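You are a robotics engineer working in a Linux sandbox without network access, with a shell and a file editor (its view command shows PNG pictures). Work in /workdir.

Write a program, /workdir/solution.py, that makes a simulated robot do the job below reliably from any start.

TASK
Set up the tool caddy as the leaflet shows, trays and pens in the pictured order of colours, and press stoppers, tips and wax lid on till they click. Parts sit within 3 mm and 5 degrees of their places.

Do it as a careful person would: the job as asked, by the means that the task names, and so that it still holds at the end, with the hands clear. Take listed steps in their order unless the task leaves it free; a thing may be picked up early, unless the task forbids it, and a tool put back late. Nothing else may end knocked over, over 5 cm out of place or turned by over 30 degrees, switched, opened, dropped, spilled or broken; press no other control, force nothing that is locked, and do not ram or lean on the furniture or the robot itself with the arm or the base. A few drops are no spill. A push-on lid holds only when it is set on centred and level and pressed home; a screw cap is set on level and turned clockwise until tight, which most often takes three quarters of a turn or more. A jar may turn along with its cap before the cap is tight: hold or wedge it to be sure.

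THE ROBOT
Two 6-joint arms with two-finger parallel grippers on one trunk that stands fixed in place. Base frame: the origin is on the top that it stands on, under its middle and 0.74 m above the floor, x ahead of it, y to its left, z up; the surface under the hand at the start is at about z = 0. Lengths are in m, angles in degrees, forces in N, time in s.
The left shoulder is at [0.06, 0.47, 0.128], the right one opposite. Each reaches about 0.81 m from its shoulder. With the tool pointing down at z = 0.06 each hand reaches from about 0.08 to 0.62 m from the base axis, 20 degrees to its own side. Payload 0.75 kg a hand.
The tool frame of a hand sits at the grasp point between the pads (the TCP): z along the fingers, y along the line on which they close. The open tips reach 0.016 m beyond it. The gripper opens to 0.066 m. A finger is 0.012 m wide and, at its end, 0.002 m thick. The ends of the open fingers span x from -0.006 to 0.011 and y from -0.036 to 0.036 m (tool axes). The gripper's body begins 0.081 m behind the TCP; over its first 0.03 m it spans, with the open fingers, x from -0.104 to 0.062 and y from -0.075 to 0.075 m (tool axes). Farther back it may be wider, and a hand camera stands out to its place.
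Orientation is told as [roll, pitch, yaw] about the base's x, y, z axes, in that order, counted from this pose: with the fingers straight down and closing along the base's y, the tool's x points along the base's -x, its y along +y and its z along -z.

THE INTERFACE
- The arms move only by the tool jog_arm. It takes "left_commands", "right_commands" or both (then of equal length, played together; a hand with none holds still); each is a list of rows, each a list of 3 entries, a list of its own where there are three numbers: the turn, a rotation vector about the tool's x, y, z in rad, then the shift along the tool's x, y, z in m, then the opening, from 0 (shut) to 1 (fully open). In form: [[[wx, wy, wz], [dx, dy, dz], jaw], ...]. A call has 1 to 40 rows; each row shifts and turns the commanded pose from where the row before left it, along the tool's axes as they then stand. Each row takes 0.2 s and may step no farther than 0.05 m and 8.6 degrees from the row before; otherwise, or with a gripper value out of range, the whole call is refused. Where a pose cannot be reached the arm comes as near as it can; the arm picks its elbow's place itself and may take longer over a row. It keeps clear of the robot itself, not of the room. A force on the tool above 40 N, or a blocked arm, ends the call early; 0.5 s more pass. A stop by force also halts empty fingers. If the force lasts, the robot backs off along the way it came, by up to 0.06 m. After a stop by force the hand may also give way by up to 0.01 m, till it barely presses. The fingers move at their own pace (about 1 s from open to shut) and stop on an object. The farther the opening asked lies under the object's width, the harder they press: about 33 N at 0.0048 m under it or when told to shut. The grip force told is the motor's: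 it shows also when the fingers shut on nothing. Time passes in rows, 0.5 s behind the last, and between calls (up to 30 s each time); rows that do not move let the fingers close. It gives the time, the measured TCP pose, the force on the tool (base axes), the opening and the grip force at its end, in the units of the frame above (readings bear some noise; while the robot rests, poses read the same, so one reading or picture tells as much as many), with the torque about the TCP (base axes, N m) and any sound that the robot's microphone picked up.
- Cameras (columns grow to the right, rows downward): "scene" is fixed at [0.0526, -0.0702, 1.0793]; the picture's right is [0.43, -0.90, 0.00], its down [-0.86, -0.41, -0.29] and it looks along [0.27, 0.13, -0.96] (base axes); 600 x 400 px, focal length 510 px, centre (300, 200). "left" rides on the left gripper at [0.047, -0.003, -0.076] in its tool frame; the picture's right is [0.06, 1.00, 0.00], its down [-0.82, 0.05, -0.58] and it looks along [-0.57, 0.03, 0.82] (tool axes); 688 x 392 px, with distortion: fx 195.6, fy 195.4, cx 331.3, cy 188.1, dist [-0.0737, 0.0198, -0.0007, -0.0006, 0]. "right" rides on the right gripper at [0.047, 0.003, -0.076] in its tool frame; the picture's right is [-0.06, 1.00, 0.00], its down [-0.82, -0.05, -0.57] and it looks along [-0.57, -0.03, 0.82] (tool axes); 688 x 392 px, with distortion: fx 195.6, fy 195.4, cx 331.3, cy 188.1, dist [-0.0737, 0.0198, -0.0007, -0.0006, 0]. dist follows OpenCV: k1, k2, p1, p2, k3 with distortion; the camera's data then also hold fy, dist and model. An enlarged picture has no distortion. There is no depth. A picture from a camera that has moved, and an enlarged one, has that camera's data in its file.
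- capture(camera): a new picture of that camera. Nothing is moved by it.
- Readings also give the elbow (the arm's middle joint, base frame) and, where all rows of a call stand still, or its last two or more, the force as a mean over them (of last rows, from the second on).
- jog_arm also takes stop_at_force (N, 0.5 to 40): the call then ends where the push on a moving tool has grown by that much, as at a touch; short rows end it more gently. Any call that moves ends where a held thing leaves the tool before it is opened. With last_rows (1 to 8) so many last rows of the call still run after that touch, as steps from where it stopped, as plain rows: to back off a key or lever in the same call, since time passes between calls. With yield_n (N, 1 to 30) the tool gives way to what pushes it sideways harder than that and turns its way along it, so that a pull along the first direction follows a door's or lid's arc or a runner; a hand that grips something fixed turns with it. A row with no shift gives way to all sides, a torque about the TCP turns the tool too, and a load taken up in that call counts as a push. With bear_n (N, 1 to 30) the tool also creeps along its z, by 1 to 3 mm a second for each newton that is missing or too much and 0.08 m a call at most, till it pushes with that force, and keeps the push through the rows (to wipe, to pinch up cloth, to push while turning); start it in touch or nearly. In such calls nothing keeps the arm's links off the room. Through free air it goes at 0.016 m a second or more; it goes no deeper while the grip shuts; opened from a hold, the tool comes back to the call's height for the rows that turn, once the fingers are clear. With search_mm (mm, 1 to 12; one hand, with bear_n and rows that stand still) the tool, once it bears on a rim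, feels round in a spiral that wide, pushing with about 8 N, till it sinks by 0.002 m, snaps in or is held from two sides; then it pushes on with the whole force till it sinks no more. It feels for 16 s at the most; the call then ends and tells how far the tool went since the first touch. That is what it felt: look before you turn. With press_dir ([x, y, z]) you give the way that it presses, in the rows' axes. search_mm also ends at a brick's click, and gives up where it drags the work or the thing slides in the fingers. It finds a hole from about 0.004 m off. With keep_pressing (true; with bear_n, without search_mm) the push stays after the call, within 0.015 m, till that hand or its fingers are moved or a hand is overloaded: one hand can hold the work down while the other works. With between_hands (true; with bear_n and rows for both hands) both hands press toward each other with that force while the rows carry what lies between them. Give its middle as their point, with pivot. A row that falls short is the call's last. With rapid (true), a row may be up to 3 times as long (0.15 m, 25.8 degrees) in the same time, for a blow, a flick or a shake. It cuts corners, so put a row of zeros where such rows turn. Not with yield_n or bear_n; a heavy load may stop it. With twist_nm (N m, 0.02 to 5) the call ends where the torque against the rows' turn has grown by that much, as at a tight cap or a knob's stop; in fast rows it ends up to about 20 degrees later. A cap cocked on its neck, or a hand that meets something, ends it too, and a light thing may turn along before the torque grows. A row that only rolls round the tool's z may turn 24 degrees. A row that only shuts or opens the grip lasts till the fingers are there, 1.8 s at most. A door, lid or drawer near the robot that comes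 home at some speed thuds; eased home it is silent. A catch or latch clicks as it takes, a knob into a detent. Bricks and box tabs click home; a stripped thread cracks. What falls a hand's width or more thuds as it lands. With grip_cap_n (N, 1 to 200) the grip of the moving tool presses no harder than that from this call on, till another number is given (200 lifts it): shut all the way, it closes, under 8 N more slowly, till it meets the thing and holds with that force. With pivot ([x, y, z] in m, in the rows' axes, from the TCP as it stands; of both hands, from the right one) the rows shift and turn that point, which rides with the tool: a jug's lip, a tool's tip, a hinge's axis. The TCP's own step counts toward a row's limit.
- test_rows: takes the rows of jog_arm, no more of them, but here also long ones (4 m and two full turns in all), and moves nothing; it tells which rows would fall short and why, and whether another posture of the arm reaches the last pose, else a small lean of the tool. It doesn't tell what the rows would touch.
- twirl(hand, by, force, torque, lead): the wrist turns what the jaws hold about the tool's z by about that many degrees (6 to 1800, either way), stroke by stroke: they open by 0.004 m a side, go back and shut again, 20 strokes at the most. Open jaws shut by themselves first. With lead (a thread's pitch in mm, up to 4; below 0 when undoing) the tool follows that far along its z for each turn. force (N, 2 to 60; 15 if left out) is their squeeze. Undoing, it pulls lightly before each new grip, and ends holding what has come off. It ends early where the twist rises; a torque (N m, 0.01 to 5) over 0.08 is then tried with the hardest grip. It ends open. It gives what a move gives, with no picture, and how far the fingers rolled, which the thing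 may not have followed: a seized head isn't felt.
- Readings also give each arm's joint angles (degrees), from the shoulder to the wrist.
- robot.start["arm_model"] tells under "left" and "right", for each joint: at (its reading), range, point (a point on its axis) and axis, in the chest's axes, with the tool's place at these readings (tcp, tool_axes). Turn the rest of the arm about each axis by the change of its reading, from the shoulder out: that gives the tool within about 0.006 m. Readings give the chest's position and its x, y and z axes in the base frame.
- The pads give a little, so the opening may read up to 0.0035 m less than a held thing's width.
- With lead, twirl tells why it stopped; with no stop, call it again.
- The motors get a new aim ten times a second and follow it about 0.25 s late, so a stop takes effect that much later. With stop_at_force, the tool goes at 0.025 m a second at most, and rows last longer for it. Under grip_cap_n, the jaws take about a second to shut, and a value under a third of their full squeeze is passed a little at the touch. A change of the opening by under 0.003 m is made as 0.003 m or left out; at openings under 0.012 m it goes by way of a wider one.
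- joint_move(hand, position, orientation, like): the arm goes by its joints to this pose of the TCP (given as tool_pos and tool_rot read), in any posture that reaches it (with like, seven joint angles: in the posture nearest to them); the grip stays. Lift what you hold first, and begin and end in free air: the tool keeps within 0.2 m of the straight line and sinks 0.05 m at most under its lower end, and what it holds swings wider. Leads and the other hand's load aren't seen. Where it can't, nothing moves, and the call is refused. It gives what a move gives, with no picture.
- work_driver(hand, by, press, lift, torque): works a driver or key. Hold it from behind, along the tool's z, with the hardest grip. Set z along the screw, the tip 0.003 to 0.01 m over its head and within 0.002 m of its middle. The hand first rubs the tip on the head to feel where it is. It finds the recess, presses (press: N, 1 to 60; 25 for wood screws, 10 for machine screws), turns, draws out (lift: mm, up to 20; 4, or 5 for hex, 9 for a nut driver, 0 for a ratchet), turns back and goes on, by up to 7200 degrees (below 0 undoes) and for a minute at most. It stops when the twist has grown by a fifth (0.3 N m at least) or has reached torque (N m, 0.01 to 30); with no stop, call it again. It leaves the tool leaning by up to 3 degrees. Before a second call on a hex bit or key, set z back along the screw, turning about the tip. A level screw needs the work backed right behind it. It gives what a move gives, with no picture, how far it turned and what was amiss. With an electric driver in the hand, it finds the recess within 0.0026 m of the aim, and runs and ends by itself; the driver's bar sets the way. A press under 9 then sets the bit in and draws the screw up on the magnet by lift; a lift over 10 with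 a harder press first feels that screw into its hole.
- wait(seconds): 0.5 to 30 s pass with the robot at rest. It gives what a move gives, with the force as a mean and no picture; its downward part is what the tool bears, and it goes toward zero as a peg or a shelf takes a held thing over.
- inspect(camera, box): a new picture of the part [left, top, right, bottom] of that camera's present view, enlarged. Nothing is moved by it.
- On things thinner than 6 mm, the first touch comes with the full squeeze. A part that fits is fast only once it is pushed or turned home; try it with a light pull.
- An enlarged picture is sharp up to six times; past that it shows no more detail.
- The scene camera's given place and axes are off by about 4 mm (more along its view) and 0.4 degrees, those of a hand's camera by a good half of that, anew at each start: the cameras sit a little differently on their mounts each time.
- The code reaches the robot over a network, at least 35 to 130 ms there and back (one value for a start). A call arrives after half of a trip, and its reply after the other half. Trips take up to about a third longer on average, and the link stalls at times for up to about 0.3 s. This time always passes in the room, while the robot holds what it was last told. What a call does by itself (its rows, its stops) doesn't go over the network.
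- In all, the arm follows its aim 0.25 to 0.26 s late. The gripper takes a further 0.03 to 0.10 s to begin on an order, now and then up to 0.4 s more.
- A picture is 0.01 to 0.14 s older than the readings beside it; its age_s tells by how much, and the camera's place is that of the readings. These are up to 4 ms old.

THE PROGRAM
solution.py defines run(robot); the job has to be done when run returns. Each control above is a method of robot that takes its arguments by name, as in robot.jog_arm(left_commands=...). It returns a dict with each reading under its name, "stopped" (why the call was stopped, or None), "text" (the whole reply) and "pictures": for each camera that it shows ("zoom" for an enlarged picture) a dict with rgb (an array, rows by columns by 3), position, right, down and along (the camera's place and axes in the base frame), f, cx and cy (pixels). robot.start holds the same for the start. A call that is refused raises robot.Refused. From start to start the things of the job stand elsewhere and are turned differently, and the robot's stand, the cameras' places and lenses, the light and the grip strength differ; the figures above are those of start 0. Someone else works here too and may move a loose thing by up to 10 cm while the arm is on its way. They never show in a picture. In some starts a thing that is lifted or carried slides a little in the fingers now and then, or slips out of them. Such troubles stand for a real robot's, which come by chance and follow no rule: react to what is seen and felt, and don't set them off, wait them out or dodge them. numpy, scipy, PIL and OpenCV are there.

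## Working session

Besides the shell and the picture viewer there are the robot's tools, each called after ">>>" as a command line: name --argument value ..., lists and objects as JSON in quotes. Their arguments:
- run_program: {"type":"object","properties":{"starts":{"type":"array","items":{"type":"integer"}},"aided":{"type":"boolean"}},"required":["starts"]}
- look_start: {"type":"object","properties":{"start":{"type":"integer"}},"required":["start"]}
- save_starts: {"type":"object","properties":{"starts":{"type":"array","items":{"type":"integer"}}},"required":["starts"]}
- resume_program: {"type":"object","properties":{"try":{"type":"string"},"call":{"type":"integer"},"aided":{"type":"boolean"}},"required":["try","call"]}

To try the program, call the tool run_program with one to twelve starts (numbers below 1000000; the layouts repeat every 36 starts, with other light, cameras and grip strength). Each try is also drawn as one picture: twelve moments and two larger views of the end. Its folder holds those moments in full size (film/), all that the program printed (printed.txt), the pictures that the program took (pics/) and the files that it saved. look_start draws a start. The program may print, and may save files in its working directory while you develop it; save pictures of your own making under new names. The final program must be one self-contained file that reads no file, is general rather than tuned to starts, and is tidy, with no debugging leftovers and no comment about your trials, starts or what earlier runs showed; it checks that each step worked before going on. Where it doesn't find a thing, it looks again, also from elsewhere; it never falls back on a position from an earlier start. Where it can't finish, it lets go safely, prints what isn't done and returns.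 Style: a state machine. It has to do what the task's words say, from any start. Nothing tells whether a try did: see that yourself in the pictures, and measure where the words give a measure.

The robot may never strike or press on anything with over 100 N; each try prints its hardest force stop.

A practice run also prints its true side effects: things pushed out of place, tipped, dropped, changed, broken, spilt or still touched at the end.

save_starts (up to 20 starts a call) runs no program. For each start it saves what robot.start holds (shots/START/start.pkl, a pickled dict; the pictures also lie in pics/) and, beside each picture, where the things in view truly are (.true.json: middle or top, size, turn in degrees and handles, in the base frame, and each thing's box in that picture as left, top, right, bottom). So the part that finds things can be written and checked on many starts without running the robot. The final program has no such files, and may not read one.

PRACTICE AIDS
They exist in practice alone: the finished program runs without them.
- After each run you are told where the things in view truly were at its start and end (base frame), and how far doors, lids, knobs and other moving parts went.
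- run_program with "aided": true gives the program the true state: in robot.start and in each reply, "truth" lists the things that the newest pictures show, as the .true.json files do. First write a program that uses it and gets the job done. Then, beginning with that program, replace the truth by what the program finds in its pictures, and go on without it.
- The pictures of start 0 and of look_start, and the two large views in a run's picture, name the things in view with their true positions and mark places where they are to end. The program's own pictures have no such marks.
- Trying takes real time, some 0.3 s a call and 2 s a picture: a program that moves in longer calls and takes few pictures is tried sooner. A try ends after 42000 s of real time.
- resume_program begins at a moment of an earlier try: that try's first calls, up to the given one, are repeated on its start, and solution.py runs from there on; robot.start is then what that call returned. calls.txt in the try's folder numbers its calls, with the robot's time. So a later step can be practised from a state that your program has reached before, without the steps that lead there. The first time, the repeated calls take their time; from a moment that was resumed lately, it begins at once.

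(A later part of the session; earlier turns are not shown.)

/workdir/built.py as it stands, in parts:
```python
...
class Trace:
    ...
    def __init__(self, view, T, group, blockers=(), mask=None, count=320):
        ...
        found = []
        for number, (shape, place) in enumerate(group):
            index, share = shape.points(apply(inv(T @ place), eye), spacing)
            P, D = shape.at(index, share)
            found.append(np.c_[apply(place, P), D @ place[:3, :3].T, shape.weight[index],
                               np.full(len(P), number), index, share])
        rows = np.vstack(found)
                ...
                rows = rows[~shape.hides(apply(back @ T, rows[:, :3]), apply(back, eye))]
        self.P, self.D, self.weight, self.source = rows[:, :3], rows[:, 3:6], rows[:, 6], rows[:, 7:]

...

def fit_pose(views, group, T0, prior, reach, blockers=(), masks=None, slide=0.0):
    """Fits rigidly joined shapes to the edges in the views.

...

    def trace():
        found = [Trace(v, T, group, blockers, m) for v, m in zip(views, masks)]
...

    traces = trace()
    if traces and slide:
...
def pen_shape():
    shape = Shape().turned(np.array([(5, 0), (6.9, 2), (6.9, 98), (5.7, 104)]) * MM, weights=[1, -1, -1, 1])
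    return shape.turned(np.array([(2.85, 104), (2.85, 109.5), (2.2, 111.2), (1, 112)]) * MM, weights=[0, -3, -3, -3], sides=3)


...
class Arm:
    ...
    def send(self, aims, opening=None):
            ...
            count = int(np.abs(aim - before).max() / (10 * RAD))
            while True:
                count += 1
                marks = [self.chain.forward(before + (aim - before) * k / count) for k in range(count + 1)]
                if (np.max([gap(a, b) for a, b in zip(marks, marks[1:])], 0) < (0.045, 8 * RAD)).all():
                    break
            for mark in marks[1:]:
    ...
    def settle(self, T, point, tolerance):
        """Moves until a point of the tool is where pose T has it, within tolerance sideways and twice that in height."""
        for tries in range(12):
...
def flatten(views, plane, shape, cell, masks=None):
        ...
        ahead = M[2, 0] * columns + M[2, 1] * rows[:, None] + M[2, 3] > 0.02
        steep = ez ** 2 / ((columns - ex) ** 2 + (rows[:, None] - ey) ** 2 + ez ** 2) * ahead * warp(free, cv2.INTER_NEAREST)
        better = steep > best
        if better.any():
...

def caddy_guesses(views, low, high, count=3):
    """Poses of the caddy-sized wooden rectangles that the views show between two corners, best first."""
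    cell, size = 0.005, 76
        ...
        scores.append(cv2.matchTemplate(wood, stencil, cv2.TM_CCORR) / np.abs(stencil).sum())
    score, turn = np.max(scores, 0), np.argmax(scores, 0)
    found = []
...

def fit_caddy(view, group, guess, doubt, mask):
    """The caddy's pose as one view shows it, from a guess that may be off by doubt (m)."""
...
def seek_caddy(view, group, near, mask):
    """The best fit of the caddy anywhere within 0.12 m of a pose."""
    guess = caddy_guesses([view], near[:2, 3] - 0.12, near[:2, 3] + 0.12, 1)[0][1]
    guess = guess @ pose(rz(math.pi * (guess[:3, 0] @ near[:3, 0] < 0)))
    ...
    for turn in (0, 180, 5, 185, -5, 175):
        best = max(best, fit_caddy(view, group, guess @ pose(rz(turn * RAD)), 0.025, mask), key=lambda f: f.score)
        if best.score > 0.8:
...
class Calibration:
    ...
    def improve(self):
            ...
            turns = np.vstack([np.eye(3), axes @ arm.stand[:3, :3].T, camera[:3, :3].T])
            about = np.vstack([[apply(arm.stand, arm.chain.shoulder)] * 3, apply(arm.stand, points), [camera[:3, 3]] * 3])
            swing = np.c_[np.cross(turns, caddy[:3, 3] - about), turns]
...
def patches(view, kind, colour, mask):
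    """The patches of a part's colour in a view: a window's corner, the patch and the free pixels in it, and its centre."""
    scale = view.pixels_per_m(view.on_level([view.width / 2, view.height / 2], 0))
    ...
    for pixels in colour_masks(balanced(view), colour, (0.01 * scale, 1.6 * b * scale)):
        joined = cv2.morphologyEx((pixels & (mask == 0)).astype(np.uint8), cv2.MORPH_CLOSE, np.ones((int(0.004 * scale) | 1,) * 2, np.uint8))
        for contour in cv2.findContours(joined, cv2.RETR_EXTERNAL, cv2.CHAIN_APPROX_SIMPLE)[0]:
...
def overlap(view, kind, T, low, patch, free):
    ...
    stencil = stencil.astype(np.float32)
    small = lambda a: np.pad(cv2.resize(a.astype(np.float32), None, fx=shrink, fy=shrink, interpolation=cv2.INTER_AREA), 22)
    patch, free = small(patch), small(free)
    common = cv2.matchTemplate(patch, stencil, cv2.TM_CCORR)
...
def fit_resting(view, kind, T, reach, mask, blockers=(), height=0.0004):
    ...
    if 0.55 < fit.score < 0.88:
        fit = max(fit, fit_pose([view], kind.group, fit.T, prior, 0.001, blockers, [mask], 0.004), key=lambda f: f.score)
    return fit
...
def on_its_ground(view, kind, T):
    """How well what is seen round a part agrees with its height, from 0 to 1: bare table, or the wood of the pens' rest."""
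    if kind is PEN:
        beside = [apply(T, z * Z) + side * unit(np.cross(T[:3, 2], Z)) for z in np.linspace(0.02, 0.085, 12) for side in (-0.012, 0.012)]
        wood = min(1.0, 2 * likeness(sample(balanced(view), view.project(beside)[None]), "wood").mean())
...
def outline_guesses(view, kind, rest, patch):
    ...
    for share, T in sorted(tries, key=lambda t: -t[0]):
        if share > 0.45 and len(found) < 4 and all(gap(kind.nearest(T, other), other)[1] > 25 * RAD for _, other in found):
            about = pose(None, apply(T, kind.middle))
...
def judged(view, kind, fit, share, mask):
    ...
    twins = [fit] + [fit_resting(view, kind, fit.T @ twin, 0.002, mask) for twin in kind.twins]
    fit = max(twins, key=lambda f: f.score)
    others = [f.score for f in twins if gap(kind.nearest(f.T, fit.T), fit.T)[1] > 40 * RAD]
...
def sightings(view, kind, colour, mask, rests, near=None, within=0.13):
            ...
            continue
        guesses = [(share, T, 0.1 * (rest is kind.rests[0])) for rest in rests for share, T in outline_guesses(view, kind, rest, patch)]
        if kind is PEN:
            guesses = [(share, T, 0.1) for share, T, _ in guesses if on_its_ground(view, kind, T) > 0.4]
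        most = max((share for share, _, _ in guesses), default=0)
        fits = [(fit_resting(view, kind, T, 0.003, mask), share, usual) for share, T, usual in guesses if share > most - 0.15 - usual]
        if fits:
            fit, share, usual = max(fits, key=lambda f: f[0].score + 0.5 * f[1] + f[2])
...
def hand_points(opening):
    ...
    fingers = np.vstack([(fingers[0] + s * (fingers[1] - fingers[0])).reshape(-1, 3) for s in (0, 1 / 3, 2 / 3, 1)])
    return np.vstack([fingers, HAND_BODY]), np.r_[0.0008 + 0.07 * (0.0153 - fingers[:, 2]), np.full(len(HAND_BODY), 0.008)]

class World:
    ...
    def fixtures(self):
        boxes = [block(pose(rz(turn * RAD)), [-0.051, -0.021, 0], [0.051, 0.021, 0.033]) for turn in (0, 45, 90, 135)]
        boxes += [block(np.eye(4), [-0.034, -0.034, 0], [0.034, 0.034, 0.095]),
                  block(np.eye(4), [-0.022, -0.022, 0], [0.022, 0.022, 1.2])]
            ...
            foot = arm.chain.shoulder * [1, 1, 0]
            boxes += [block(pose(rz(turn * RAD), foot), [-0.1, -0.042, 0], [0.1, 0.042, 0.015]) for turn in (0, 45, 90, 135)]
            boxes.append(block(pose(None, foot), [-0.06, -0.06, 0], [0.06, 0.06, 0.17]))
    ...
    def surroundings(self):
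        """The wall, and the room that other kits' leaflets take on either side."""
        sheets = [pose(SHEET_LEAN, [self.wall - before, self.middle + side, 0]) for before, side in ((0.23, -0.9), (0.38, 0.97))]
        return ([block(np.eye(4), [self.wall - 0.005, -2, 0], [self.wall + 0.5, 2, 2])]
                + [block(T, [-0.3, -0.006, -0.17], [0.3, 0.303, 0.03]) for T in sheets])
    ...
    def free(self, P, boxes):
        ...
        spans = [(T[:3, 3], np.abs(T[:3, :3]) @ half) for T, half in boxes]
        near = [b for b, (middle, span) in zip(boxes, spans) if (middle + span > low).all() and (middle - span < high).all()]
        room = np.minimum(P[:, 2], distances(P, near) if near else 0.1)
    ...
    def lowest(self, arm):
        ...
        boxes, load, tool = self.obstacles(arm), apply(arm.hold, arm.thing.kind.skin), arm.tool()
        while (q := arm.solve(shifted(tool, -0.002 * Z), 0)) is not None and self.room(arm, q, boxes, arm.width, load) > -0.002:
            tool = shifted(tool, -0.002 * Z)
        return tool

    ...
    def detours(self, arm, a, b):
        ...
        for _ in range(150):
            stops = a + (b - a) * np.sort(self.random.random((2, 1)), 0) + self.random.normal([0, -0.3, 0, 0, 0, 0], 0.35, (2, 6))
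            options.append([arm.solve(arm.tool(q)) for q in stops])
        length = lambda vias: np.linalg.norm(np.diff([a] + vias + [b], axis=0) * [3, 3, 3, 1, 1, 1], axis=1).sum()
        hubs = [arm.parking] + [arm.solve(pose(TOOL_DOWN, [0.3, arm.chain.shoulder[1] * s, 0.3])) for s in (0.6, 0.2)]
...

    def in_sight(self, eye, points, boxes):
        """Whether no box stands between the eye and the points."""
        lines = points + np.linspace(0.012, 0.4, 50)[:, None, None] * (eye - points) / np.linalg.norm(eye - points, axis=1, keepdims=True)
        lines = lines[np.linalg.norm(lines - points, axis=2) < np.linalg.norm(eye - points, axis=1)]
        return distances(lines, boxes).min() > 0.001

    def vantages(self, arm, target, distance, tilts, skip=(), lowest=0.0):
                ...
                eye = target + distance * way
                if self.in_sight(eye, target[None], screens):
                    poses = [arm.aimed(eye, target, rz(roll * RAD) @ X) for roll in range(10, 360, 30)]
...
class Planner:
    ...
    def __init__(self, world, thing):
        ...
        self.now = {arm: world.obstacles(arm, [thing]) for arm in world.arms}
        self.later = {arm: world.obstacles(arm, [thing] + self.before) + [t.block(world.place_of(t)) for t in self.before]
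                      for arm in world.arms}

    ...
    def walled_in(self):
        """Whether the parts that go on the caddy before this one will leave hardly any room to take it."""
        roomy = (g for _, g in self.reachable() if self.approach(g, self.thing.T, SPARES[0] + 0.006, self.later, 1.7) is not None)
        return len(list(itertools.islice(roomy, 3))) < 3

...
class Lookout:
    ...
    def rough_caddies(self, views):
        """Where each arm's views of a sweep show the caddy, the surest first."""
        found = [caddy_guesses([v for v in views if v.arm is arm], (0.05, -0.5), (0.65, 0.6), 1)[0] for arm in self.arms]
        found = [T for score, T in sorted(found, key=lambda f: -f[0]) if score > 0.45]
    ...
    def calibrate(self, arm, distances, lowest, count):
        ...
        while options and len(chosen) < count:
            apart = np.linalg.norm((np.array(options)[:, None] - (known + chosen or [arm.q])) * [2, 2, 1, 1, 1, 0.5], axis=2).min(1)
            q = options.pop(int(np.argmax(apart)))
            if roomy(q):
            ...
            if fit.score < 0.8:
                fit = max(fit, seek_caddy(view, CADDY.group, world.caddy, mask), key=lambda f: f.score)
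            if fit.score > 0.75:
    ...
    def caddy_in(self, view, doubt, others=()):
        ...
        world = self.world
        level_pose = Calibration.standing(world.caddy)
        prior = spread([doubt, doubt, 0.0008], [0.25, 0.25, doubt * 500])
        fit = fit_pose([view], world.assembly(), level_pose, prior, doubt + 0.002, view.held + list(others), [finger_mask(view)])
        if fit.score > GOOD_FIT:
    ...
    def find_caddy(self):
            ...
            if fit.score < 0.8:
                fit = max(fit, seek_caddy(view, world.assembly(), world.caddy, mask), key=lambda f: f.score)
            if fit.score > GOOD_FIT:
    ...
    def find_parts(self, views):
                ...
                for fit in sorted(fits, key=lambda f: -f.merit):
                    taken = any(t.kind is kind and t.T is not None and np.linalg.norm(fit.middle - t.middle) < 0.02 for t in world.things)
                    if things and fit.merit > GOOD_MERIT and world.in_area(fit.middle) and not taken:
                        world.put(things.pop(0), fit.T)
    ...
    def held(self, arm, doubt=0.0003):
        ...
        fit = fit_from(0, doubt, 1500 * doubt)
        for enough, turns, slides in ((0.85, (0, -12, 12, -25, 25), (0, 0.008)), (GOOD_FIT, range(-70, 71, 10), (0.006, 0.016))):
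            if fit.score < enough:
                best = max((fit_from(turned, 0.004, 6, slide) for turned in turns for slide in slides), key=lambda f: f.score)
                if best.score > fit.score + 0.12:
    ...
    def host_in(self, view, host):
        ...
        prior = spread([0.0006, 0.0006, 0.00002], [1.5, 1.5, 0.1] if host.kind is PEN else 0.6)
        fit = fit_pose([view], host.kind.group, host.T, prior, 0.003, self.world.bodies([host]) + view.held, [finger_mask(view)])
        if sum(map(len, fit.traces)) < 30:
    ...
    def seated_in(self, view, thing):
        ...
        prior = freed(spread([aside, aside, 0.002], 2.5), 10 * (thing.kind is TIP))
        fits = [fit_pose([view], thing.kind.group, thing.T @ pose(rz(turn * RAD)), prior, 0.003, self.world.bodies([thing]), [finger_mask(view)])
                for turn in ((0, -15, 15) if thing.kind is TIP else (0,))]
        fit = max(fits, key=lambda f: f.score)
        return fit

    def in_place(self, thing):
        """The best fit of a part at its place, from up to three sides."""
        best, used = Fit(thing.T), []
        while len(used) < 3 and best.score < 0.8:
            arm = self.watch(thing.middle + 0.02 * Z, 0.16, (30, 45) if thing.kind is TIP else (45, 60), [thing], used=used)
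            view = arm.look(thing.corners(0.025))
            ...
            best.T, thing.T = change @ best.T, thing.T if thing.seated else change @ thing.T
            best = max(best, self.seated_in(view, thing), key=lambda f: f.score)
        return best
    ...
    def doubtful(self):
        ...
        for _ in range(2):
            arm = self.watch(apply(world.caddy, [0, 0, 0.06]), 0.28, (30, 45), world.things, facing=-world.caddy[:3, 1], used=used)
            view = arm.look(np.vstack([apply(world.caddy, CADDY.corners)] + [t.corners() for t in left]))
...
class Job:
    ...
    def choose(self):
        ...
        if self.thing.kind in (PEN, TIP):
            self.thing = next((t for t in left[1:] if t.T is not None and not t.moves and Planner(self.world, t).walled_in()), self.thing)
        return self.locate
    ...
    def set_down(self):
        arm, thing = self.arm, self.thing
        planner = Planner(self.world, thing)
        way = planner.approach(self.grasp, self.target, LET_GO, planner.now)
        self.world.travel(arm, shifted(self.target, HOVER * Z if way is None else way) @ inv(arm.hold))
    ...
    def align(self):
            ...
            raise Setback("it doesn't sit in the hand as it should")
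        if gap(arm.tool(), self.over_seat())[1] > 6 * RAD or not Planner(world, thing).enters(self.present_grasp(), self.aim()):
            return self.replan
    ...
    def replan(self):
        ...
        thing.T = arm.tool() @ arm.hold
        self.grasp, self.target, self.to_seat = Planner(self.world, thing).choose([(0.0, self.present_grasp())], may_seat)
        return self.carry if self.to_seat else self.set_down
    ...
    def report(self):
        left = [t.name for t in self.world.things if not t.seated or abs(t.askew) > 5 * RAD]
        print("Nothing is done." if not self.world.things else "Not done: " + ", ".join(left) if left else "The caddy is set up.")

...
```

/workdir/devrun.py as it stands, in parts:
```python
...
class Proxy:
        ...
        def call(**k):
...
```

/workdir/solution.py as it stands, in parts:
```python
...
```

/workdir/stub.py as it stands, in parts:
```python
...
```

```bash
cd /workdir; cp -r src src_bak1; cat > e1.py <<'EOF'
from ed import *
sub('parts.py','''    return shape.turned(np.array([(2.85, 104), (2.85, 109.5), (2.2, 111.2), (1, 112)]) * MM, weights=[0, -3, -3, -3], sides=3)''',
'''    nib = np.array([(2.85, 104), (2.85, 109.5), (2.2, 111.2), (1, 112)]) * MM
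    return shape.turned(nib, weights=[0, -3, -3, -3], sides=3)''')
sub('arm.py','is where pose T has it, within tolerance sideways and twice that in height.','is where pose T has it, within tolerance (twice that in height).')
sub('sight.py','''        steep = ez ** 2 / ((columns - ex) ** 2 + (rows[:, None] - ey) ** 2 + ez ** 2) * ahead * warp(free, cv2.INTER_NEAREST)''',
'''        steep = ez ** 2 / ((columns - ex) ** 2 + (rows[:, None] - ey) ** 2 + ez ** 2)
        steep = steep * ahead * warp(free, cv2.INTER_NEAREST)''')
sub('sight.py','''            about = np.vstack([[apply(arm.stand, arm.chain.shoulder)] * 3, apply(arm.stand, points), [camera[:3, 3]] * 3])''',
'''            about = np.vstack([apply(arm.stand, [arm.chain.shoulder] * 3 + list(points)), [camera[:3, 3]] * 3])''')
sub('sight.py',"The patches of a part's colour in a view: a window's corner, the patch and the free pixels in it, and its centre.","The patches of a part's colour: a window's corner, the patch and the free pixels in it, and its centre.")
sub('sight.py','''        joined = cv2.morphologyEx((pixels & (mask == 0)).astype(np.uint8), cv2.MORPH_CLOSE, np.ones((int(0.004 * scale) | 1,) * 2, np.uint8))''',
'''        square = np.ones((int(0.004 * scale) | 1,) * 2, np.uint8)
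        joined = cv2.morphologyEx((pixels & (mask == 0)).astype(np.uint8), cv2.MORPH_CLOSE, square)''')
sub('sight.py','''    small = lambda a: np.pad(cv2.resize(a.astype(np.float32), None, fx=shrink, fy=shrink, interpolation=cv2.INTER_AREA), 22)
    patch, free = small(patch), small(free)''',
'''    small = lambda a: cv2.resize(a.astype(np.float32), None, fx=shrink, fy=shrink, interpolation=cv2.INTER_AREA)
    patch, free = np.pad(small(patch), 22), np.pad(small(free), 22)''')
sub('sight.py','''        fit = max(fit, fit_pose([view], kind.group, fit.T, prior, 0.001, blockers, [mask], 0.004), key=lambda f: f.score)''',
'''        fit = best_fit([fit, fit_pose([view], kind.group, fit.T, prior, 0.001, blockers, [mask], 0.004)])''')
sub('fit.py','''def fit_pose(views,''','''def best_fit(fits):
    return max(fits, key=lambda fit: fit.score)


def fit_pose(views,''')
sub('sight.py','''best = max(best, fit_caddy(view, group, guess @ pose(rz(turn * RAD)), 0.025, mask), key=lambda f: f.score)''','''best = best_fit([best, fit_caddy(view, group, guess @ pose(rz(turn * RAD)), 0.025, mask)])''')
sub('sight.py','''fit = max(twins, key=lambda f: f.score)''','''fit = best_fit(twins)''')
sub('sight.py',"How well what is seen round a part agrees with its height, from 0 to 1: bare table, or the wood of the pens' rest.","How well what is seen round a part agrees with its height, from 0 to 1: bare table, or the pens' rest.")
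sub('sight.py','''        beside = [apply(T, z * Z) + side * unit(np.cross(T[:3, 2], Z)) for z in np.linspace(0.02, 0.085, 12) for side in (-0.012, 0.012)]''',
'''        across = 0.012 * unit(np.cross(T[:3, 2], Z))
        beside = [apply(T, z * Z) + side * across for z in np.linspace(0.02, 0.085, 12) for side in (-1, 1)]''')
sub('sight.py','''        if share > 0.45 and len(found) < 4 and all(gap(kind.nearest(T, other), other)[1] > 25 * RAD for _, other in found):''',
'''        unlike = (gap(kind.nearest(T, other), other)[1] > 25 * RAD for _, other in found)
        if share > 0.45 and len(found) < 4 and all(unlike):''')
sub('sight.py','''        guesses = [(share, T, 0.1 * (rest is kind.rests[0])) for rest in rests for share, T in outline_guesses(view, kind, rest, patch)]''',
'''        guesses = [(share, T, 0.1 * (rest is kind.rests[0]))
                   for rest in rests for share, T in outline_guesses(view, kind, rest, patch)]''')
sub('sight.py','''share, usual) for share, T, usual in guesses if share > most''','''share, usual)
                for share, T, usual in guesses if share > most''')
sub('world.py','''    return np.vstack([fingers, HAND_BODY]), np.r_[0.0008 + 0.07 * (0.0153 - fingers[:, 2]), np.full(len(HAND_BODY), 0.008)]''',
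'''    need = np.r_[0.0008 + 0.07 * (FINGER_END[2] - fingers[:, 2]), np.full(len(HAND_BODY), 0.008)]
    return np.vstack([fingers, HAND_BODY]), need''')
sub('world.py','''        boxes = [block(pose(rz(turn * RAD)), [-0.051, -0.021, 0], [0.051, 0.021, 0.033]) for turn in (0, 45, 90, 135)]
''','''        """The robot's mast and feet, and the leaflet."""
        star = [rz(turn * RAD) for turn in (0, 45, 90, 135)]
        boxes = [block(pose(R), [-0.051, -0.021, 0], [0.051, 0.021, 0.033]) for R in star]
''')
sub('world.py','''block(pose(rz(turn * RAD), foot), [-0.1, -0.042, 0], [0.1, 0.042, 0.015]) for turn in (0, 45, 90, 135)]''','''block(pose(R, foot), [-0.1, -0.042, 0], [0.1, 0.042, 0.015]) for R in star]''')
sub('world.py','''self.middle + side, 0]) for before, side''','''self.middle + side, 0])
                  for before, side''')
sub('world.py','''        near = [b for b, (middle, span) in zip(boxes, spans) if (middle + span > low).all() and (middle - span < high).all()]''',
'''        near = [box for box, (at, span) in zip(boxes, spans) if (at + span > low).all() and (at - span < high).all()]''')
sub('world.py','''        while (q := arm.solve(shifted(tool, -0.002 * Z), 0)) is not None and self.room(arm, q, boxes, arm.width, load) > -0.002:
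            tool = shifted(tool, -0.002 * Z)
        return tool''','''        while True:
            q = arm.solve(shifted(tool, -0.002 * Z), 0)
            if q is None or self.room(arm, q, boxes, arm.width, load) <= -0.002:
                return tool
            tool = shifted(tool, -0.002 * Z)''')
sub('world.py','''            stops = a + (b - a) * np.sort(self.random.random((2, 1)), 0) + self.random.normal([0, -0.3, 0, 0, 0, 0], 0.35, (2, 6))
''','''            stops = a + (b - a) * np.sort(self.random.random((2, 1)), 0)
            stops += self.random.normal([0, -0.3, 0, 0, 0, 0], 0.35, (2, 6))
''')
sub('world.py','''        lines = points + np.linspace(0.012, 0.4, 50)[:, None, None] * (eye - points) / np.linalg.norm(eye - points, axis=1, keepdims=True)
        lines = lines[np.linalg.norm(lines - points, axis=2) < np.linalg.norm(eye - points, axis=1)]
        return distances(lines, boxes).min() > 0.001''','''        steps = np.linspace(0.012, 0.4, 50)
        line = point + steps[steps < np.linalg.norm(eye - point), None] * unit(eye - point)
        return distances(line, boxes).min() > 0.001''')
sub('world.py','''    def in_sight(self, eye, points, boxes):
        """Whether no box stands between the eye and the points."""''','''    def in_sight(self, eye, point, boxes):
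        """Whether no box stands between the eye and the point."""''')
sub('world.py','self.in_sight(eye, target[None], screens)','self.in_sight(eye, target, screens)')
sub('plan.py','''        self.later = {arm: world.obstacles(arm, [thing] + self.before) + [t.block(world.place_of(t)) for t in self.before]
                      for arm in world.arms}''','''        placed = [t.block(world.place_of(t)) for t in self.before]
        self.later = {arm: world.obstacles(arm, [thing] + self.before) + placed for arm in world.arms}''')
sub('plan.py','''        roomy = (g for _, g in self.reachable() if self.approach(g, self.thing.T, SPARES[0] + 0.006, self.later, 1.7) is not None)''',
'''        roomy = (g for _, g in self.reachable()
                 if self.approach(g, self.thing.T, SPARES[0] + 0.006, self.later, care=1.7) is not None)''')
sub('look.py','''        found = [caddy_guesses([v for v in views if v.arm is arm], (0.05, -0.5), (0.65, 0.6), 1)[0] for arm in self.arms]''',
'''        found = [caddy_guess([v for v in views if v.arm is arm], (0.05, -0.5), (0.65, 0.6)) for arm in self.arms]''')
sub('sight.py','''def caddy_guesses(views, low, high, count=3):
    """Poses of the caddy-sized wooden rectangles that the views show between two corners, best first."""''','''def caddy_guess(views, low, high):
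    """The likeliest caddy-sized wooden rectangle that the views show between two corners: its score and pose."""''')
between('sight.py','''    score, turn = np.max(scores, 0), np.argmax(scores, 0)''','def fit_caddy(','''    turn, row, column = np.unravel_index(np.argmax(scores), np.shape(scores))
    place = np.r_[np.add(low, (np.array([column, row]) - 0.5) * cell), 0]
    return float(scores[turn][row, column]), pose(rz(angles[turn]), place)


''')
sub('sight.py','caddy_guesses([view], near[:2, 3] - 0.12, near[:2, 3] + 0.12, 1)[0][1]','caddy_guess([view], near[:2, 3] - 0.12, near[:2, 3] + 0.12)[1]')
sub('look.py','''            apart = np.linalg.norm((np.array(options)[:, None] - (known + chosen or [arm.q])) * [2, 2, 1, 1, 1, 0.5], axis=2).min(1)
            q = options.pop(int(np.argmax(apart)))''','''            apart = (np.array(options)[:, None] - (known + chosen or [arm.q])) * [2, 2, 1, 1, 1, 0.5]
            q = options.pop(int(np.argmax(np.linalg.norm(apart, axis=2).min(1))))''')
sub('look.py','''        level_pose = Calibration.standing(world.caddy)
''','''        guess, blockers = Calibration.standing(world.caddy), view.held + list(others)
''')
sub('look.py','level_pose, prior, doubt + 0.002, view.held + list(others), [finger_mask(view)])','guess, prior, doubt + 0.002, blockers, [finger_mask(view)])')
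sub('look.py','''t.T is not None and np.linalg.norm(fit.middle - t.middle) < 0.02 for t in world.things)''','''t.T is not None and np.linalg.norm(fit.middle - t.middle) < 0.02
                                for t in world.things)''')
sub('look.py','''        for enough, turns, slides in ((0.85, (0, -12, 12, -25, 25), (0, 0.008)), (GOOD_FIT, range(-70, 71, 10), (0.006, 0.016))):''',
'''        for enough, turns, slides in ((0.85, (0, -12, 12, -25, 25), (0, 0.008)),
                                      (GOOD_FIT, range(-70, 71, 10), (0.006, 0.016))):''')
sub('look.py','''best = max((fit_from(turned, 0.004, 6, slide) for turned in turns for slide in slides), key=lambda f: f.score)''','''best = best_fit(fit_from(turned, 0.004, 6, slide) for turned in turns for slide in slides)''')
sub('look.py','''        fit = fit_pose([view], host.kind.group, host.T, prior, 0.003, self.world.bodies([host]) + view.held, [finger_mask(view)])''',
'''        blockers = self.world.bodies([host]) + view.held
        fit = fit_pose([view], host.kind.group, host.T, prior, 0.003, blockers, [finger_mask(view)])''')
sub('look.py','''        fits = [fit_pose([view], thing.kind.group, thing.T @ pose(rz(turn * RAD)), prior, 0.003, self.world.bodies([thing]), [finger_mask(view)])
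                for turn in ((0, -15, 15) if thing.kind is TIP else (0,))]
        fit = max(fits, key=lambda f: f.score)
''','''        guesses = [thing.T @ pose(rz(turn * RAD)) for turn in ((0, -15, 15) if thing.kind is TIP else (0,))]
        blockers, masks = self.world.bodies([thing]), [finger_mask(view)]
        fit = best_fit(fit_pose([view], thing.kind.group, T, prior, 0.003, blockers, masks) for T in guesses)
''')
sub('look.py','''        best, used = Fit(thing.T), []
''','''        best, used, tilts = Fit(thing.T), [], (30, 45) if thing.kind is TIP else (45, 60)
''')
sub('look.py','0.16, (30, 45) if thing.kind is TIP else (45, 60), [thing], used=used)','0.16, tilts, [thing], used=used)')
sub('look.py','best = max(best, self.seated_in(view, thing), key=lambda f: f.score)','best = best_fit([best, self.seated_in(view, thing)])')
sub('look.py','fit = max(fit, seek_caddy(view, CADDY.group, world.caddy, mask), key=lambda f: f.score)','fit = best_fit([fit, seek_caddy(view, CADDY.group, world.caddy, mask)])')
sub('look.py','fit = max(fit, seek_caddy(view, world.assembly(), world.caddy, mask), key=lambda f: f.score)','fit = best_fit([fit, seek_caddy(view, world.assembly(), world.caddy, mask)])')
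sub('look.py','''            arm = self.watch(apply(world.caddy, [0, 0, 0.06]), 0.28, (30, 45), world.things, facing=-world.caddy[:3, 1], used=used)''',
'''            middle, front = apply(world.caddy, [0, 0, 0.06]), -world.caddy[:3, 1]
            arm = self.watch(middle, 0.28, (30, 45), world.things, facing=front, used=used)''')
sub('job.py','''            self.thing = next((t for t in left[1:] if t.T is not None and not t.moves and Planner(self.world, t).walled_in()), self.thing)''',
'''            unmoved = (t for t in left[1:] if t.T is not None and not t.moves)
            self.thing = next((t for t in unmoved if Planner(self.world, t).walled_in()), self.thing)''')
sub('job.py','''        if gap(arm.tool(), self.over_seat())[1] > 6 * RAD or not Planner(world, thing).enters(self.present_grasp(), self.aim()):''',
'''        turned = gap(arm.tool(), self.over_seat())[1] > 6 * RAD
        if turned or not Planner(world, thing).enters(self.present_grasp(), self.aim()):''')
sub('job.py','''        self.grasp, self.target, self.to_seat = Planner(self.world, thing).choose([(0.0, self.present_grasp())], may_seat)''',
'''        planner = Planner(self.world, thing)
        self.grasp, self.target, self.to_seat = planner.choose([(0.0, self.present_grasp())], may_seat)''')
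sub('job.py','''        print("Nothing is done." if not self.world.things else "Not done: " + ", ".join(left) if left else "The caddy is set up.")''',
'''        if not self.world.things:
            print("Nothing is done.")
        else:
            print("Not done: " + ", ".join(left) if left else "The caddy is set up.")''')
sub('fit.py','''        for number, (shape, place) in enumerate(group):''','''        for shape, place in group:''')
sub('fit.py','''shape.weight[index],
                               np.full(len(P), number), index, share])''','''shape.weight[index]])''')
sub('fit.py','''        self.P, self.D, self.weight, self.source = rows[:, :3], rows[:, 3:6], rows[:, 6], rows[:, 7:]''','''        self.P, self.D, self.weight = rows[:, :3], rows[:, 3:6], rows[:, 6]''')
sub('fit.py','''    def trace():''','''    def visible():''')
sub('fit.py','traces = trace()','traces = visible()',5)
EOF
python e1.py && python build.py built.py && grep -n "in_sight\|caddy_guess" src/*.py && python t7.py 26
```

```text
2484 lines; 0 over 120
src/look.py:54:        found = [caddy_guess([v for v in views if v.arm is arm], (0.05, -0.5), (0.65, 0.6)) for arm in self.arms]
src/sight.py:95:def caddy_guess(views, low, high):
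src/sight.py:124:    guess = caddy_guess([view], near[:2, 3] - 0.12, near[:2, 3] + 0.12)[1]
src/world.py:217:    def in_sight(self, eye, point, boxes):
src/world.py:231:                if self.in_sight(eye, target, screens):
26 . . . tr:L<2>15/15 . . . + . ASIDE ti:R8/8> . . . . + + 10
```

```bash
cd /workdir; python build.py; cat > chk.py <<'EOF'
# chk.py: paste the "at the end" lines on stdin; prints the worst deviations
import sys,re,math,numpy as np
S={'spouted tray':([(x,-26) for x in(-96,-32,32,96)],21,360),'resin pen':([(x,58) for x in(-96,-36,24)],68,0),'wax pot':([(96,58)],23,0),'wax pot lid':([(96,58)],33,0),
   'spout stopper':([(x,11.1) for x in(-96,-32,32,96)],29,180),'placer tip':([(x,58) for x in(-96,-36,24)],129,180)}
for line in sys.stdin:
    I=re.findall(r'([a-z ]+) middle \[([^]]*)\], turned (-?[\d.]+)',line)
    if not I: continue
    I=[(n.strip(),np.array(eval(p))*1000,float(a)) for n,p,a in I]; _,c,ca=I[0]; co,si=math.cos(math.radians(ca)),math.sin(math.radians(ca)); w=[0,0,0]
    for n,p,a in I[1:]:
        d=p-c; x,y=co*d[0]+si*d[1],-si*d[0]+co*d[1]; seats,z,m=S[n]
        w=np.maximum(w,[min(math.hypot(x-u,y-v) for u,v in seats),abs(p[2]-z),abs((a-ca+m/2)%m-m/2) if m else 0])
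    print(len(I),'xy %.1f z %.0f yaw %.0f'%tuple(w))
EOF
```

```text
2484 lines; 0 over 120
```

>>> run_program --starts '[115,149,130,119]'

```text
start 115: the program ran to its end; ended at 1007 s after 634 calls; force stops 0; side effects: none; picture: runs/036_start115/film.png
truly, at the start (base frame, m): tool caddy middle [0.258, 0.087, 0.017], turned 28.0 degrees; spouted tray middle [0.466, 0.097, 0.009], turned -176.0 degrees; spouted tray middle [0.369, 0.547, 0.009], turned 93.0 degrees; spouted tray middle [0.59, 0.363, 0.009], turned 173.0 degrees; spouted tray middle [0.195, 0.327, 0.009], turned 93.0 degrees; resin pen middle [0.283, -0.238, 0.019], turned -101.0 degrees; resin pen middle [0.301, -0.142, 0.019], turned -101.0 degrees; resin pen middle [0.292, -0.191, 0.019], turned -101.0 degrees; wax pot middle [0.464, -0.075, 0.011], turned -80.0 degrees; spout stopper middle [0.395, 0.284, 0.005], turned -49.0 degrees; spout stopper middle [0.456, 0.256, 0.005], turned -161.0 degrees; spout stopper middle [0.489, 0.384, 0.005], turned -138.0 degrees; spout stopper middle [0.335, 0.425, 0.005], turned 22.0 degrees; placer tip middle [0.477, 0.002, 0.007], turned 58.0 degrees; placer tip middle [0.198, -0.175, 0.007], turned 131.0 degrees; placer tip middle [0.447, -0.163, 0.007], turned 40.0 degrees
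truly, at the end (base frame, m): tool caddy middle [0.257, 0.089, 0.017], turned 28.0 degrees; spouted tray middle [0.183, 0.021, 0.021], turned 28.0 degrees; spouted tray middle [0.24, 0.051, 0.021], turned 28.0 degrees; spouted tray middle [0.297, 0.08, 0.021], turned 27.0 degrees; spouted tray middle [0.355, 0.11, 0.021], turned 27.0 degrees; resin pen middle [0.145, 0.096, 0.068], turned -162.0 degrees; resin pen middle [0.198, 0.124, 0.068], turned -132.0 degrees; resin pen middle [0.251, 0.152, 0.068], turned -175.0 degrees; wax pot middle [0.315, 0.186, 0.023], turned -125.0 degrees; spout stopper middle [0.28, 0.113, 0.029], turned -153.0 degrees; spout stopper middle [0.166, 0.054, 0.029], turned -152.0 degrees; spout stopper middle [0.223, 0.084, 0.029], turned -152.0 degrees; spout stopper middle [0.338, 0.143, 0.029], turned -153.0 degrees; placer tip middle [0.145, 0.096, 0.129], turned 27.0 degrees; placer tip middle [0.251, 0.151, 0.129], turned 28.0 degrees; placer tip middle [0.198, 0.124, 0.129], turned 28.0 degrees
The caddy is set up.

start 149: the program ran to its end; ended at 1146 s after 690 calls; force stops 0; side effects: none; picture: runs/036_start149/film.png
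truly, at the start (base frame, m): tool caddy middle [0.241, 0.197, 0.017], turned 1.0 degrees; spouted tray middle [0.23, 0.511, 0.009], turned -115.0 degrees; spouted tray middle [0.395, 0.51, 0.009], turned -6.0 degrees; spouted tray middle [0.463, 0.608, 0.009], turned 106.0 degrees; spouted tray middle [0.03, 0.27, 0.009], turned 175.0 degrees; resin pen middle [0.239, -0.12, 0.019], turned -102.0 degrees; resin pen middle [0.26, -0.024, 0.019], turned -102.0 degrees; resin pen middle [0.249, -0.073, 0.019], turned -102.0 degrees; wax pot middle [0.4, 0.072, 0.011], turned 0.0 degrees; spout stopper middle [0.276, 0.416, 0.005], turned -124.0 degrees; spout stopper middle [0.37, 0.704, 0.005], turned -179.0 degrees; spout stopper middle [0.11, 0.651, 0.005], turned -5.0 degrees; spout stopper middle [0.205, 0.385, 0.005], turned 51.0 degrees; placer tip middle [0.341, 0.333, 0.007], turned -120.0 degrees; placer tip middle [0.334, -0.175, 0.007], turned 175.0 degrees; placer tip middle [0.466, -0.158, 0.007], turned 17.0 degrees
truly, at the end (base frame, m): tool caddy middle [0.241, 0.198, 0.017], turned 1.0 degrees; spouted tray middle [0.146, 0.169, 0.021], turned 1.0 degrees; spouted tray middle [0.21, 0.17, 0.021], turned 1.0 degrees; spouted tray middle [0.274, 0.172, 0.021], turned 1.0 degrees; spouted tray middle [0.338, 0.173, 0.021], turned 1.0 degrees; resin pen middle [0.144, 0.254, 0.068], turned 115.0 degrees; resin pen middle [0.204, 0.255, 0.068], turned -158.0 degrees; resin pen middle [0.264, 0.256, 0.068], turned 156.0 degrees; wax pot middle [0.336, 0.257, 0.023], turned -86.0 degrees; spout stopper middle [0.338, 0.21, 0.029], turned 1.0 degrees; spout stopper middle [0.146, 0.206, 0.029], turned -179.0 degrees; spout stopper middle [0.274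, 0.209, 0.029], turned -179.0 degrees; spout stopper middle [0.21, 0.207, 0.029], turned 1.0 degrees; placer tip middle [0.144, 0.254, 0.129], turned 1.0 degrees; placer tip middle [0.204, 0.255, 0.129], turned -177.0 degrees; placer tip middle [0.264, 0.256, 0.129], turned 0.0 degrees
The caddy is set up.

start 130: the program ran to its end; ended at 982 s after 619 calls; force stops 0; side effects: none; picture: runs/036_start130/film.png
truly, at the start (base frame, m): tool caddy middle [0.345, -0.023, 0.017], turned -93.0 degrees; spouted tray middle [0.324, 0.259, 0.009], turned -93.0 degrees; spouted tray middle [0.191, 0.059, 0.009], turned -138.0 degrees; spouted tray middle [0.156, 0.324, 0.009], turned 85.0 degrees; spouted tray middle [0.257, 0.176, 0.009], turned -114.0 degrees; resin pen middle [0.361, -0.376, 0.019], turned -69.0 degrees; resin pen middle [0.326, -0.284, 0.019], turned -69.0 degrees; resin pen middle [0.344, -0.331, 0.019], turned -69.0 degrees; wax pot middle [0.102, -0.02, 0.011], turned 153.0 degrees; spout stopper middle [0.21, -0.028, 0.005], turned 95.0 degrees; spout stopper middle [0.162, 0.239, 0.005], turned -20.0 degrees; spout stopper middle [0.443, 0.358, 0.005], turned 13.0 degrees; spout stopper middle [0.436, 0.197, 0.005], turned -81.0 degrees; placer tip middle [0.313, -0.221, 0.007], turned -52.0 degrees; placer tip middle [0.189, -0.29, 0.007], turned 176.0 degrees; placer tip middle [0.51, -0.27, 0.007], turned -176.0 degrees
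truly, at the end (base frame, m): tool caddy middle [0.345, -0.023, 0.017], turned -93.0 degrees; spouted tray middle [0.324, 0.075, 0.021], turned -93.0 degrees; spouted tray middle [0.321, 0.01, 0.021], turned -93.0 degrees; spouted tray middle [0.318, -0.053, 0.021], turned -93.0 degrees; spouted tray middle [0.314, -0.117, 0.021], turned -93.0 degrees; resin pen middle [0.408, 0.07, 0.068], turned -159.0 degrees; resin pen middle [0.405, 0.011, 0.068], turned 123.0 degrees; resin pen middle [0.402, -0.05, 0.068], turned -174.0 degrees; wax pot middle [0.399, -0.121, 0.023], turned 91.0 degrees; spout stopper middle [0.361, 0.073, 0.029], turned 87.0 degrees; spout stopper middle [0.355, -0.055, 0.029], turned 87.0 degrees; spout stopper middle [0.351, -0.119, 0.029], turned -93.0 degrees; spout stopper middle [0.358, 0.008, 0.029], turned 87.0 degrees; placer tip middle [0.408, 0.07, 0.129], turned -94.0 degrees; placer tip middle [0.402, -0.05, 0.129], turned -93.0 degrees; placer tip middle [0.405, 0.011, 0.129], turned -94.0 degrees
The caddy is set up.

start 119: the program ran to its end; ended at 947 s after 600 calls; force stops 0; side effects: none; picture: runs/036_start119/film.png
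truly, at the start (base frame, m): tool caddy middle [0.33, 0.08, 0.017], turned -90.0 degrees; spouted tray middle [0.068, 0.181, 0.009], turned 39.0 degrees; spouted tray middle [0.6, 0.4, 0.009], turned -61.0 degrees; spouted tray middle [0.221, 0.483, 0.009], turned 148.0 degrees; spouted tray middle [0.332, 0.321, 0.009], turned 148.0 degrees; resin pen middle [0.314, -0.307, 0.019], turned -85.0 degrees; resin pen middle [0.305, -0.21, 0.019], turned -85.0 degrees; resin pen middle [0.31, -0.259, 0.019], turned -85.0 degrees; wax pot middle [0.32, -0.105, 0.011], turned 160.0 degrees; spout stopper middle [0.506, 0.29, 0.005], turned -125.0 degrees; spout stopper middle [0.439, 0.436, 0.005], turned -149.0 degrees; spout stopper middle [0.464, 0.215, 0.005], turned 5.0 degrees; spout stopper middle [0.426, 0.341, 0.005], turned 17.0 degrees; placer tip middle [0.46, 0.08, 0.007], turned 58.0 degrees; placer tip middle [0.409, -0.22, 0.007], turned 143.0 degrees; placer tip middle [0.211, -0.198, 0.007], turned 101.0 degrees
truly, at the end (base frame, m): tool caddy middle [0.33, 0.08, 0.017], turned -90.0 degrees; spouted tray middle [0.304, 0.176, 0.021], turned -90.0 degrees; spouted tray middle [0.303, 0.113, 0.021], turned -90.0 degrees; spouted tray middle [0.304, 0.048, 0.021], turned -91.0 degrees; spouted tray middle [0.303, -0.016, 0.021], turned -90.0 degrees; resin pen middle [0.388, 0.176, 0.068], turned 159.0 degrees; resin pen middle [0.389, 0.116, 0.068], turned -174.0 degrees; resin pen middle [0.388, 0.056, 0.068], turned 84.0 degrees; wax pot middle [0.387, -0.016, 0.023], turned -65.0 degrees; spout stopper middle [0.34, 0.113, 0.029], turned 90.0 degrees; spout stopper middle [0.341, 0.048, 0.029], turned 90.0 degrees; spout stopper middle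 [0.341, 0.175, 0.029], turned 90.0 degrees; spout stopper middle [0.34, -0.016, 0.029], turned 90.0 degrees; placer tip middle [0.389, 0.116, 0.129], turned 89.0 degrees; placer tip middle [0.388, 0.176, 0.129], turned -91.0 degrees; placer tip middle [0.388, 0.056, 0.129], turned -91.0 degrees
The caddy is set up.
```

View /workdir/runs/036_start130/film.png

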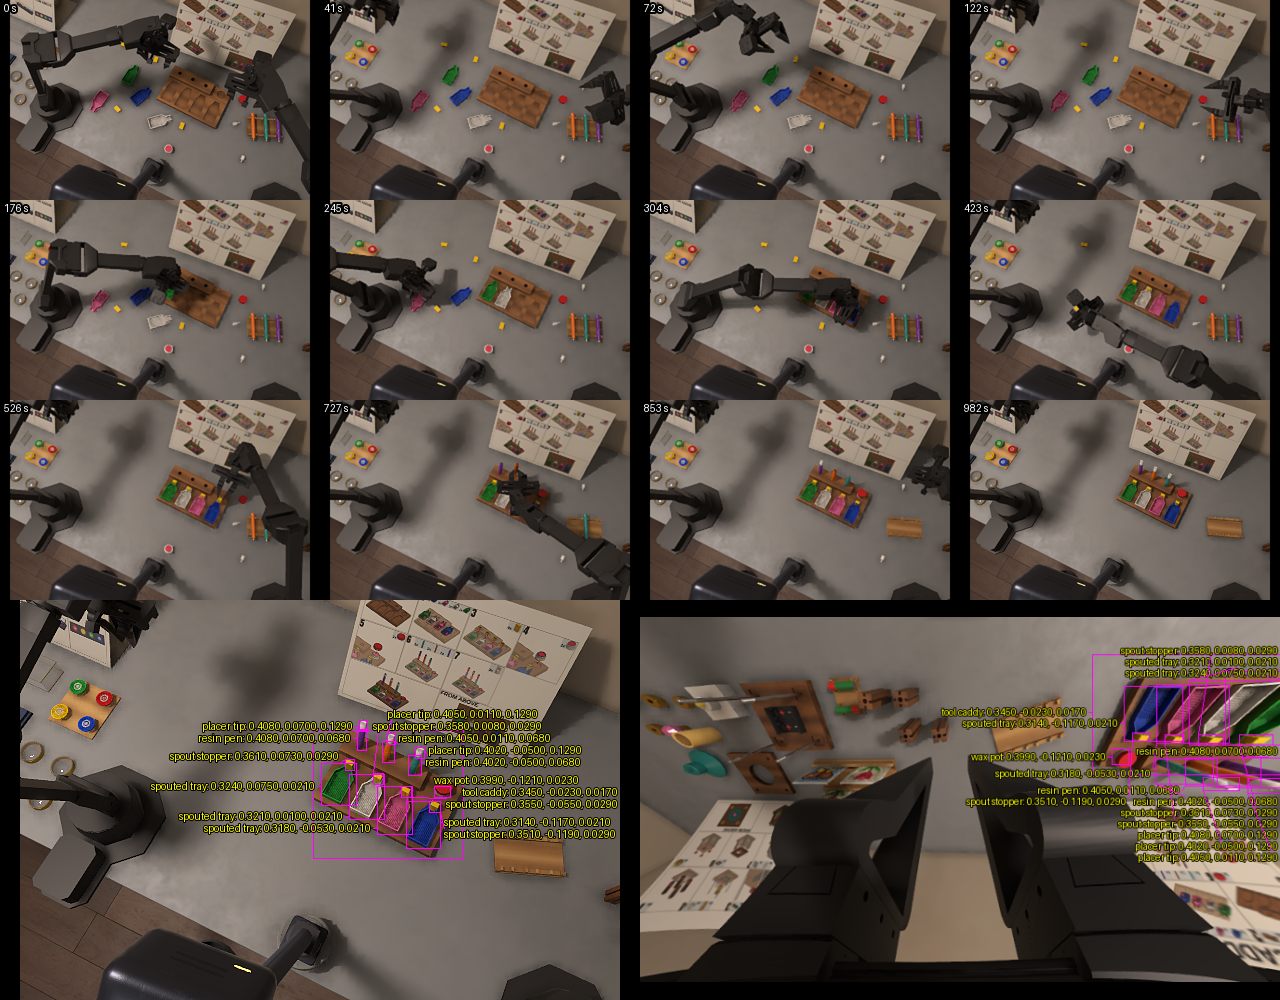

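```bash
cd /workdir; ls runs/036_start130 runs/036_start130/pics | head -20; df -h . | tail -1; du -sh runs
```

```text
runs/036_start130:
calls.txt
film
film.png
pics
printed.txt
solution.py

runs/036_start130/pics:
000_left.json
000_left.png
000_right.json
000_right.png
000_scene.json
000_scene.png
005_zoom.json
005_zoom.png
006_zoom.json
006_zoom.png
007_zoom.json
/dev/vda        252G   15G   67G  19% /
14G	runs
```

```bash
cd /workdir; rm -rf runs/00[1-9]_* runs/01*_* runs/02[0-8]_*; python - <<'EOF'
s=open('/workdir/devrun.py').read()
s=s.replace('''            s.n+=1; r=f(**k)
''','''            if name=='jog_arm' and DROP.get('job') is not None:
                r=inject(s,f,k)
                if r is not None: return r
            s.n+=1; r=f(**k)
''')
s=s.replace('''NAMED={''','''DROP={}
def inject(s,f,k):
    job=DROP['job']; arm=job.arm; rows=k.get(arm.name+'_commands')
    if not rows or not arm.thing or len(rows)<3: return None
    n=max(1,int(len(rows)*DROP['rng'].uniform(0.15,0.95))); T=arm.tool()
    at=[]
    for w,d,_ in rows: T=nudged(T,np.r_[d,w]); at.append(apply(T@arm.hold,arm.thing.kind.middle))
    over=lambda p:distances(np.array([[p[0],p[1],0.01]]),job.world.caddy_blocks())[0]<0.03+arm.thing.kind.half.max()
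    if not DROP.get('anywhere'):
        while n>0 and over(at[n-1]): n-=1
    DROP['job']=None
    if n==0: return None
    key=arm.name+'_commands'; f(**{key:rows[:n]}); f(**{key:[[[0,0,0],[0,0,0],min(1,(arm.width+0.014)/0.066)]]}); r=dict(f(**{key:[[[0,0,0],[0,0,0],rows[0][2]]]})); s.n+=3; s.t=r['t']
    tracing.log('    INJECTED drop of',arm.thing.name,'at',(at[n-1]*1000).round(),'row',n,'of',len(rows)); DROP['done'].add(arm.thing.name)
    r['stopped']='injected slip'; return r
NAMED={''')
s=s.replace('''        try: state=state()
''','''        if conf.get('drop'):
            DROP.setdefault('rng',np.random.default_rng(int(abs(robot.start['left_wrist_force'][1]*1000+robot.start['pictures']['scene']['position'][0]*1e5)))); DROP.setdefault('done',set()); DROP['anywhere']=conf.get('anywhere')
            DROP['job']=job if state.__name__=='carry' and job.thing.name not in DROP['done'] and DROP['rng'].random()<conf['drop'] else None
        try: state=state()
''')
open('/workdir/devrun.py','w').write(s)
EOF
cp stub.py solution.py; echo '{"drop":0.35,"halt":"max([t.setbacks for t in job.world.things]+[job.setbacks])>12"}' > conf.json
```

```text
(no output)
```

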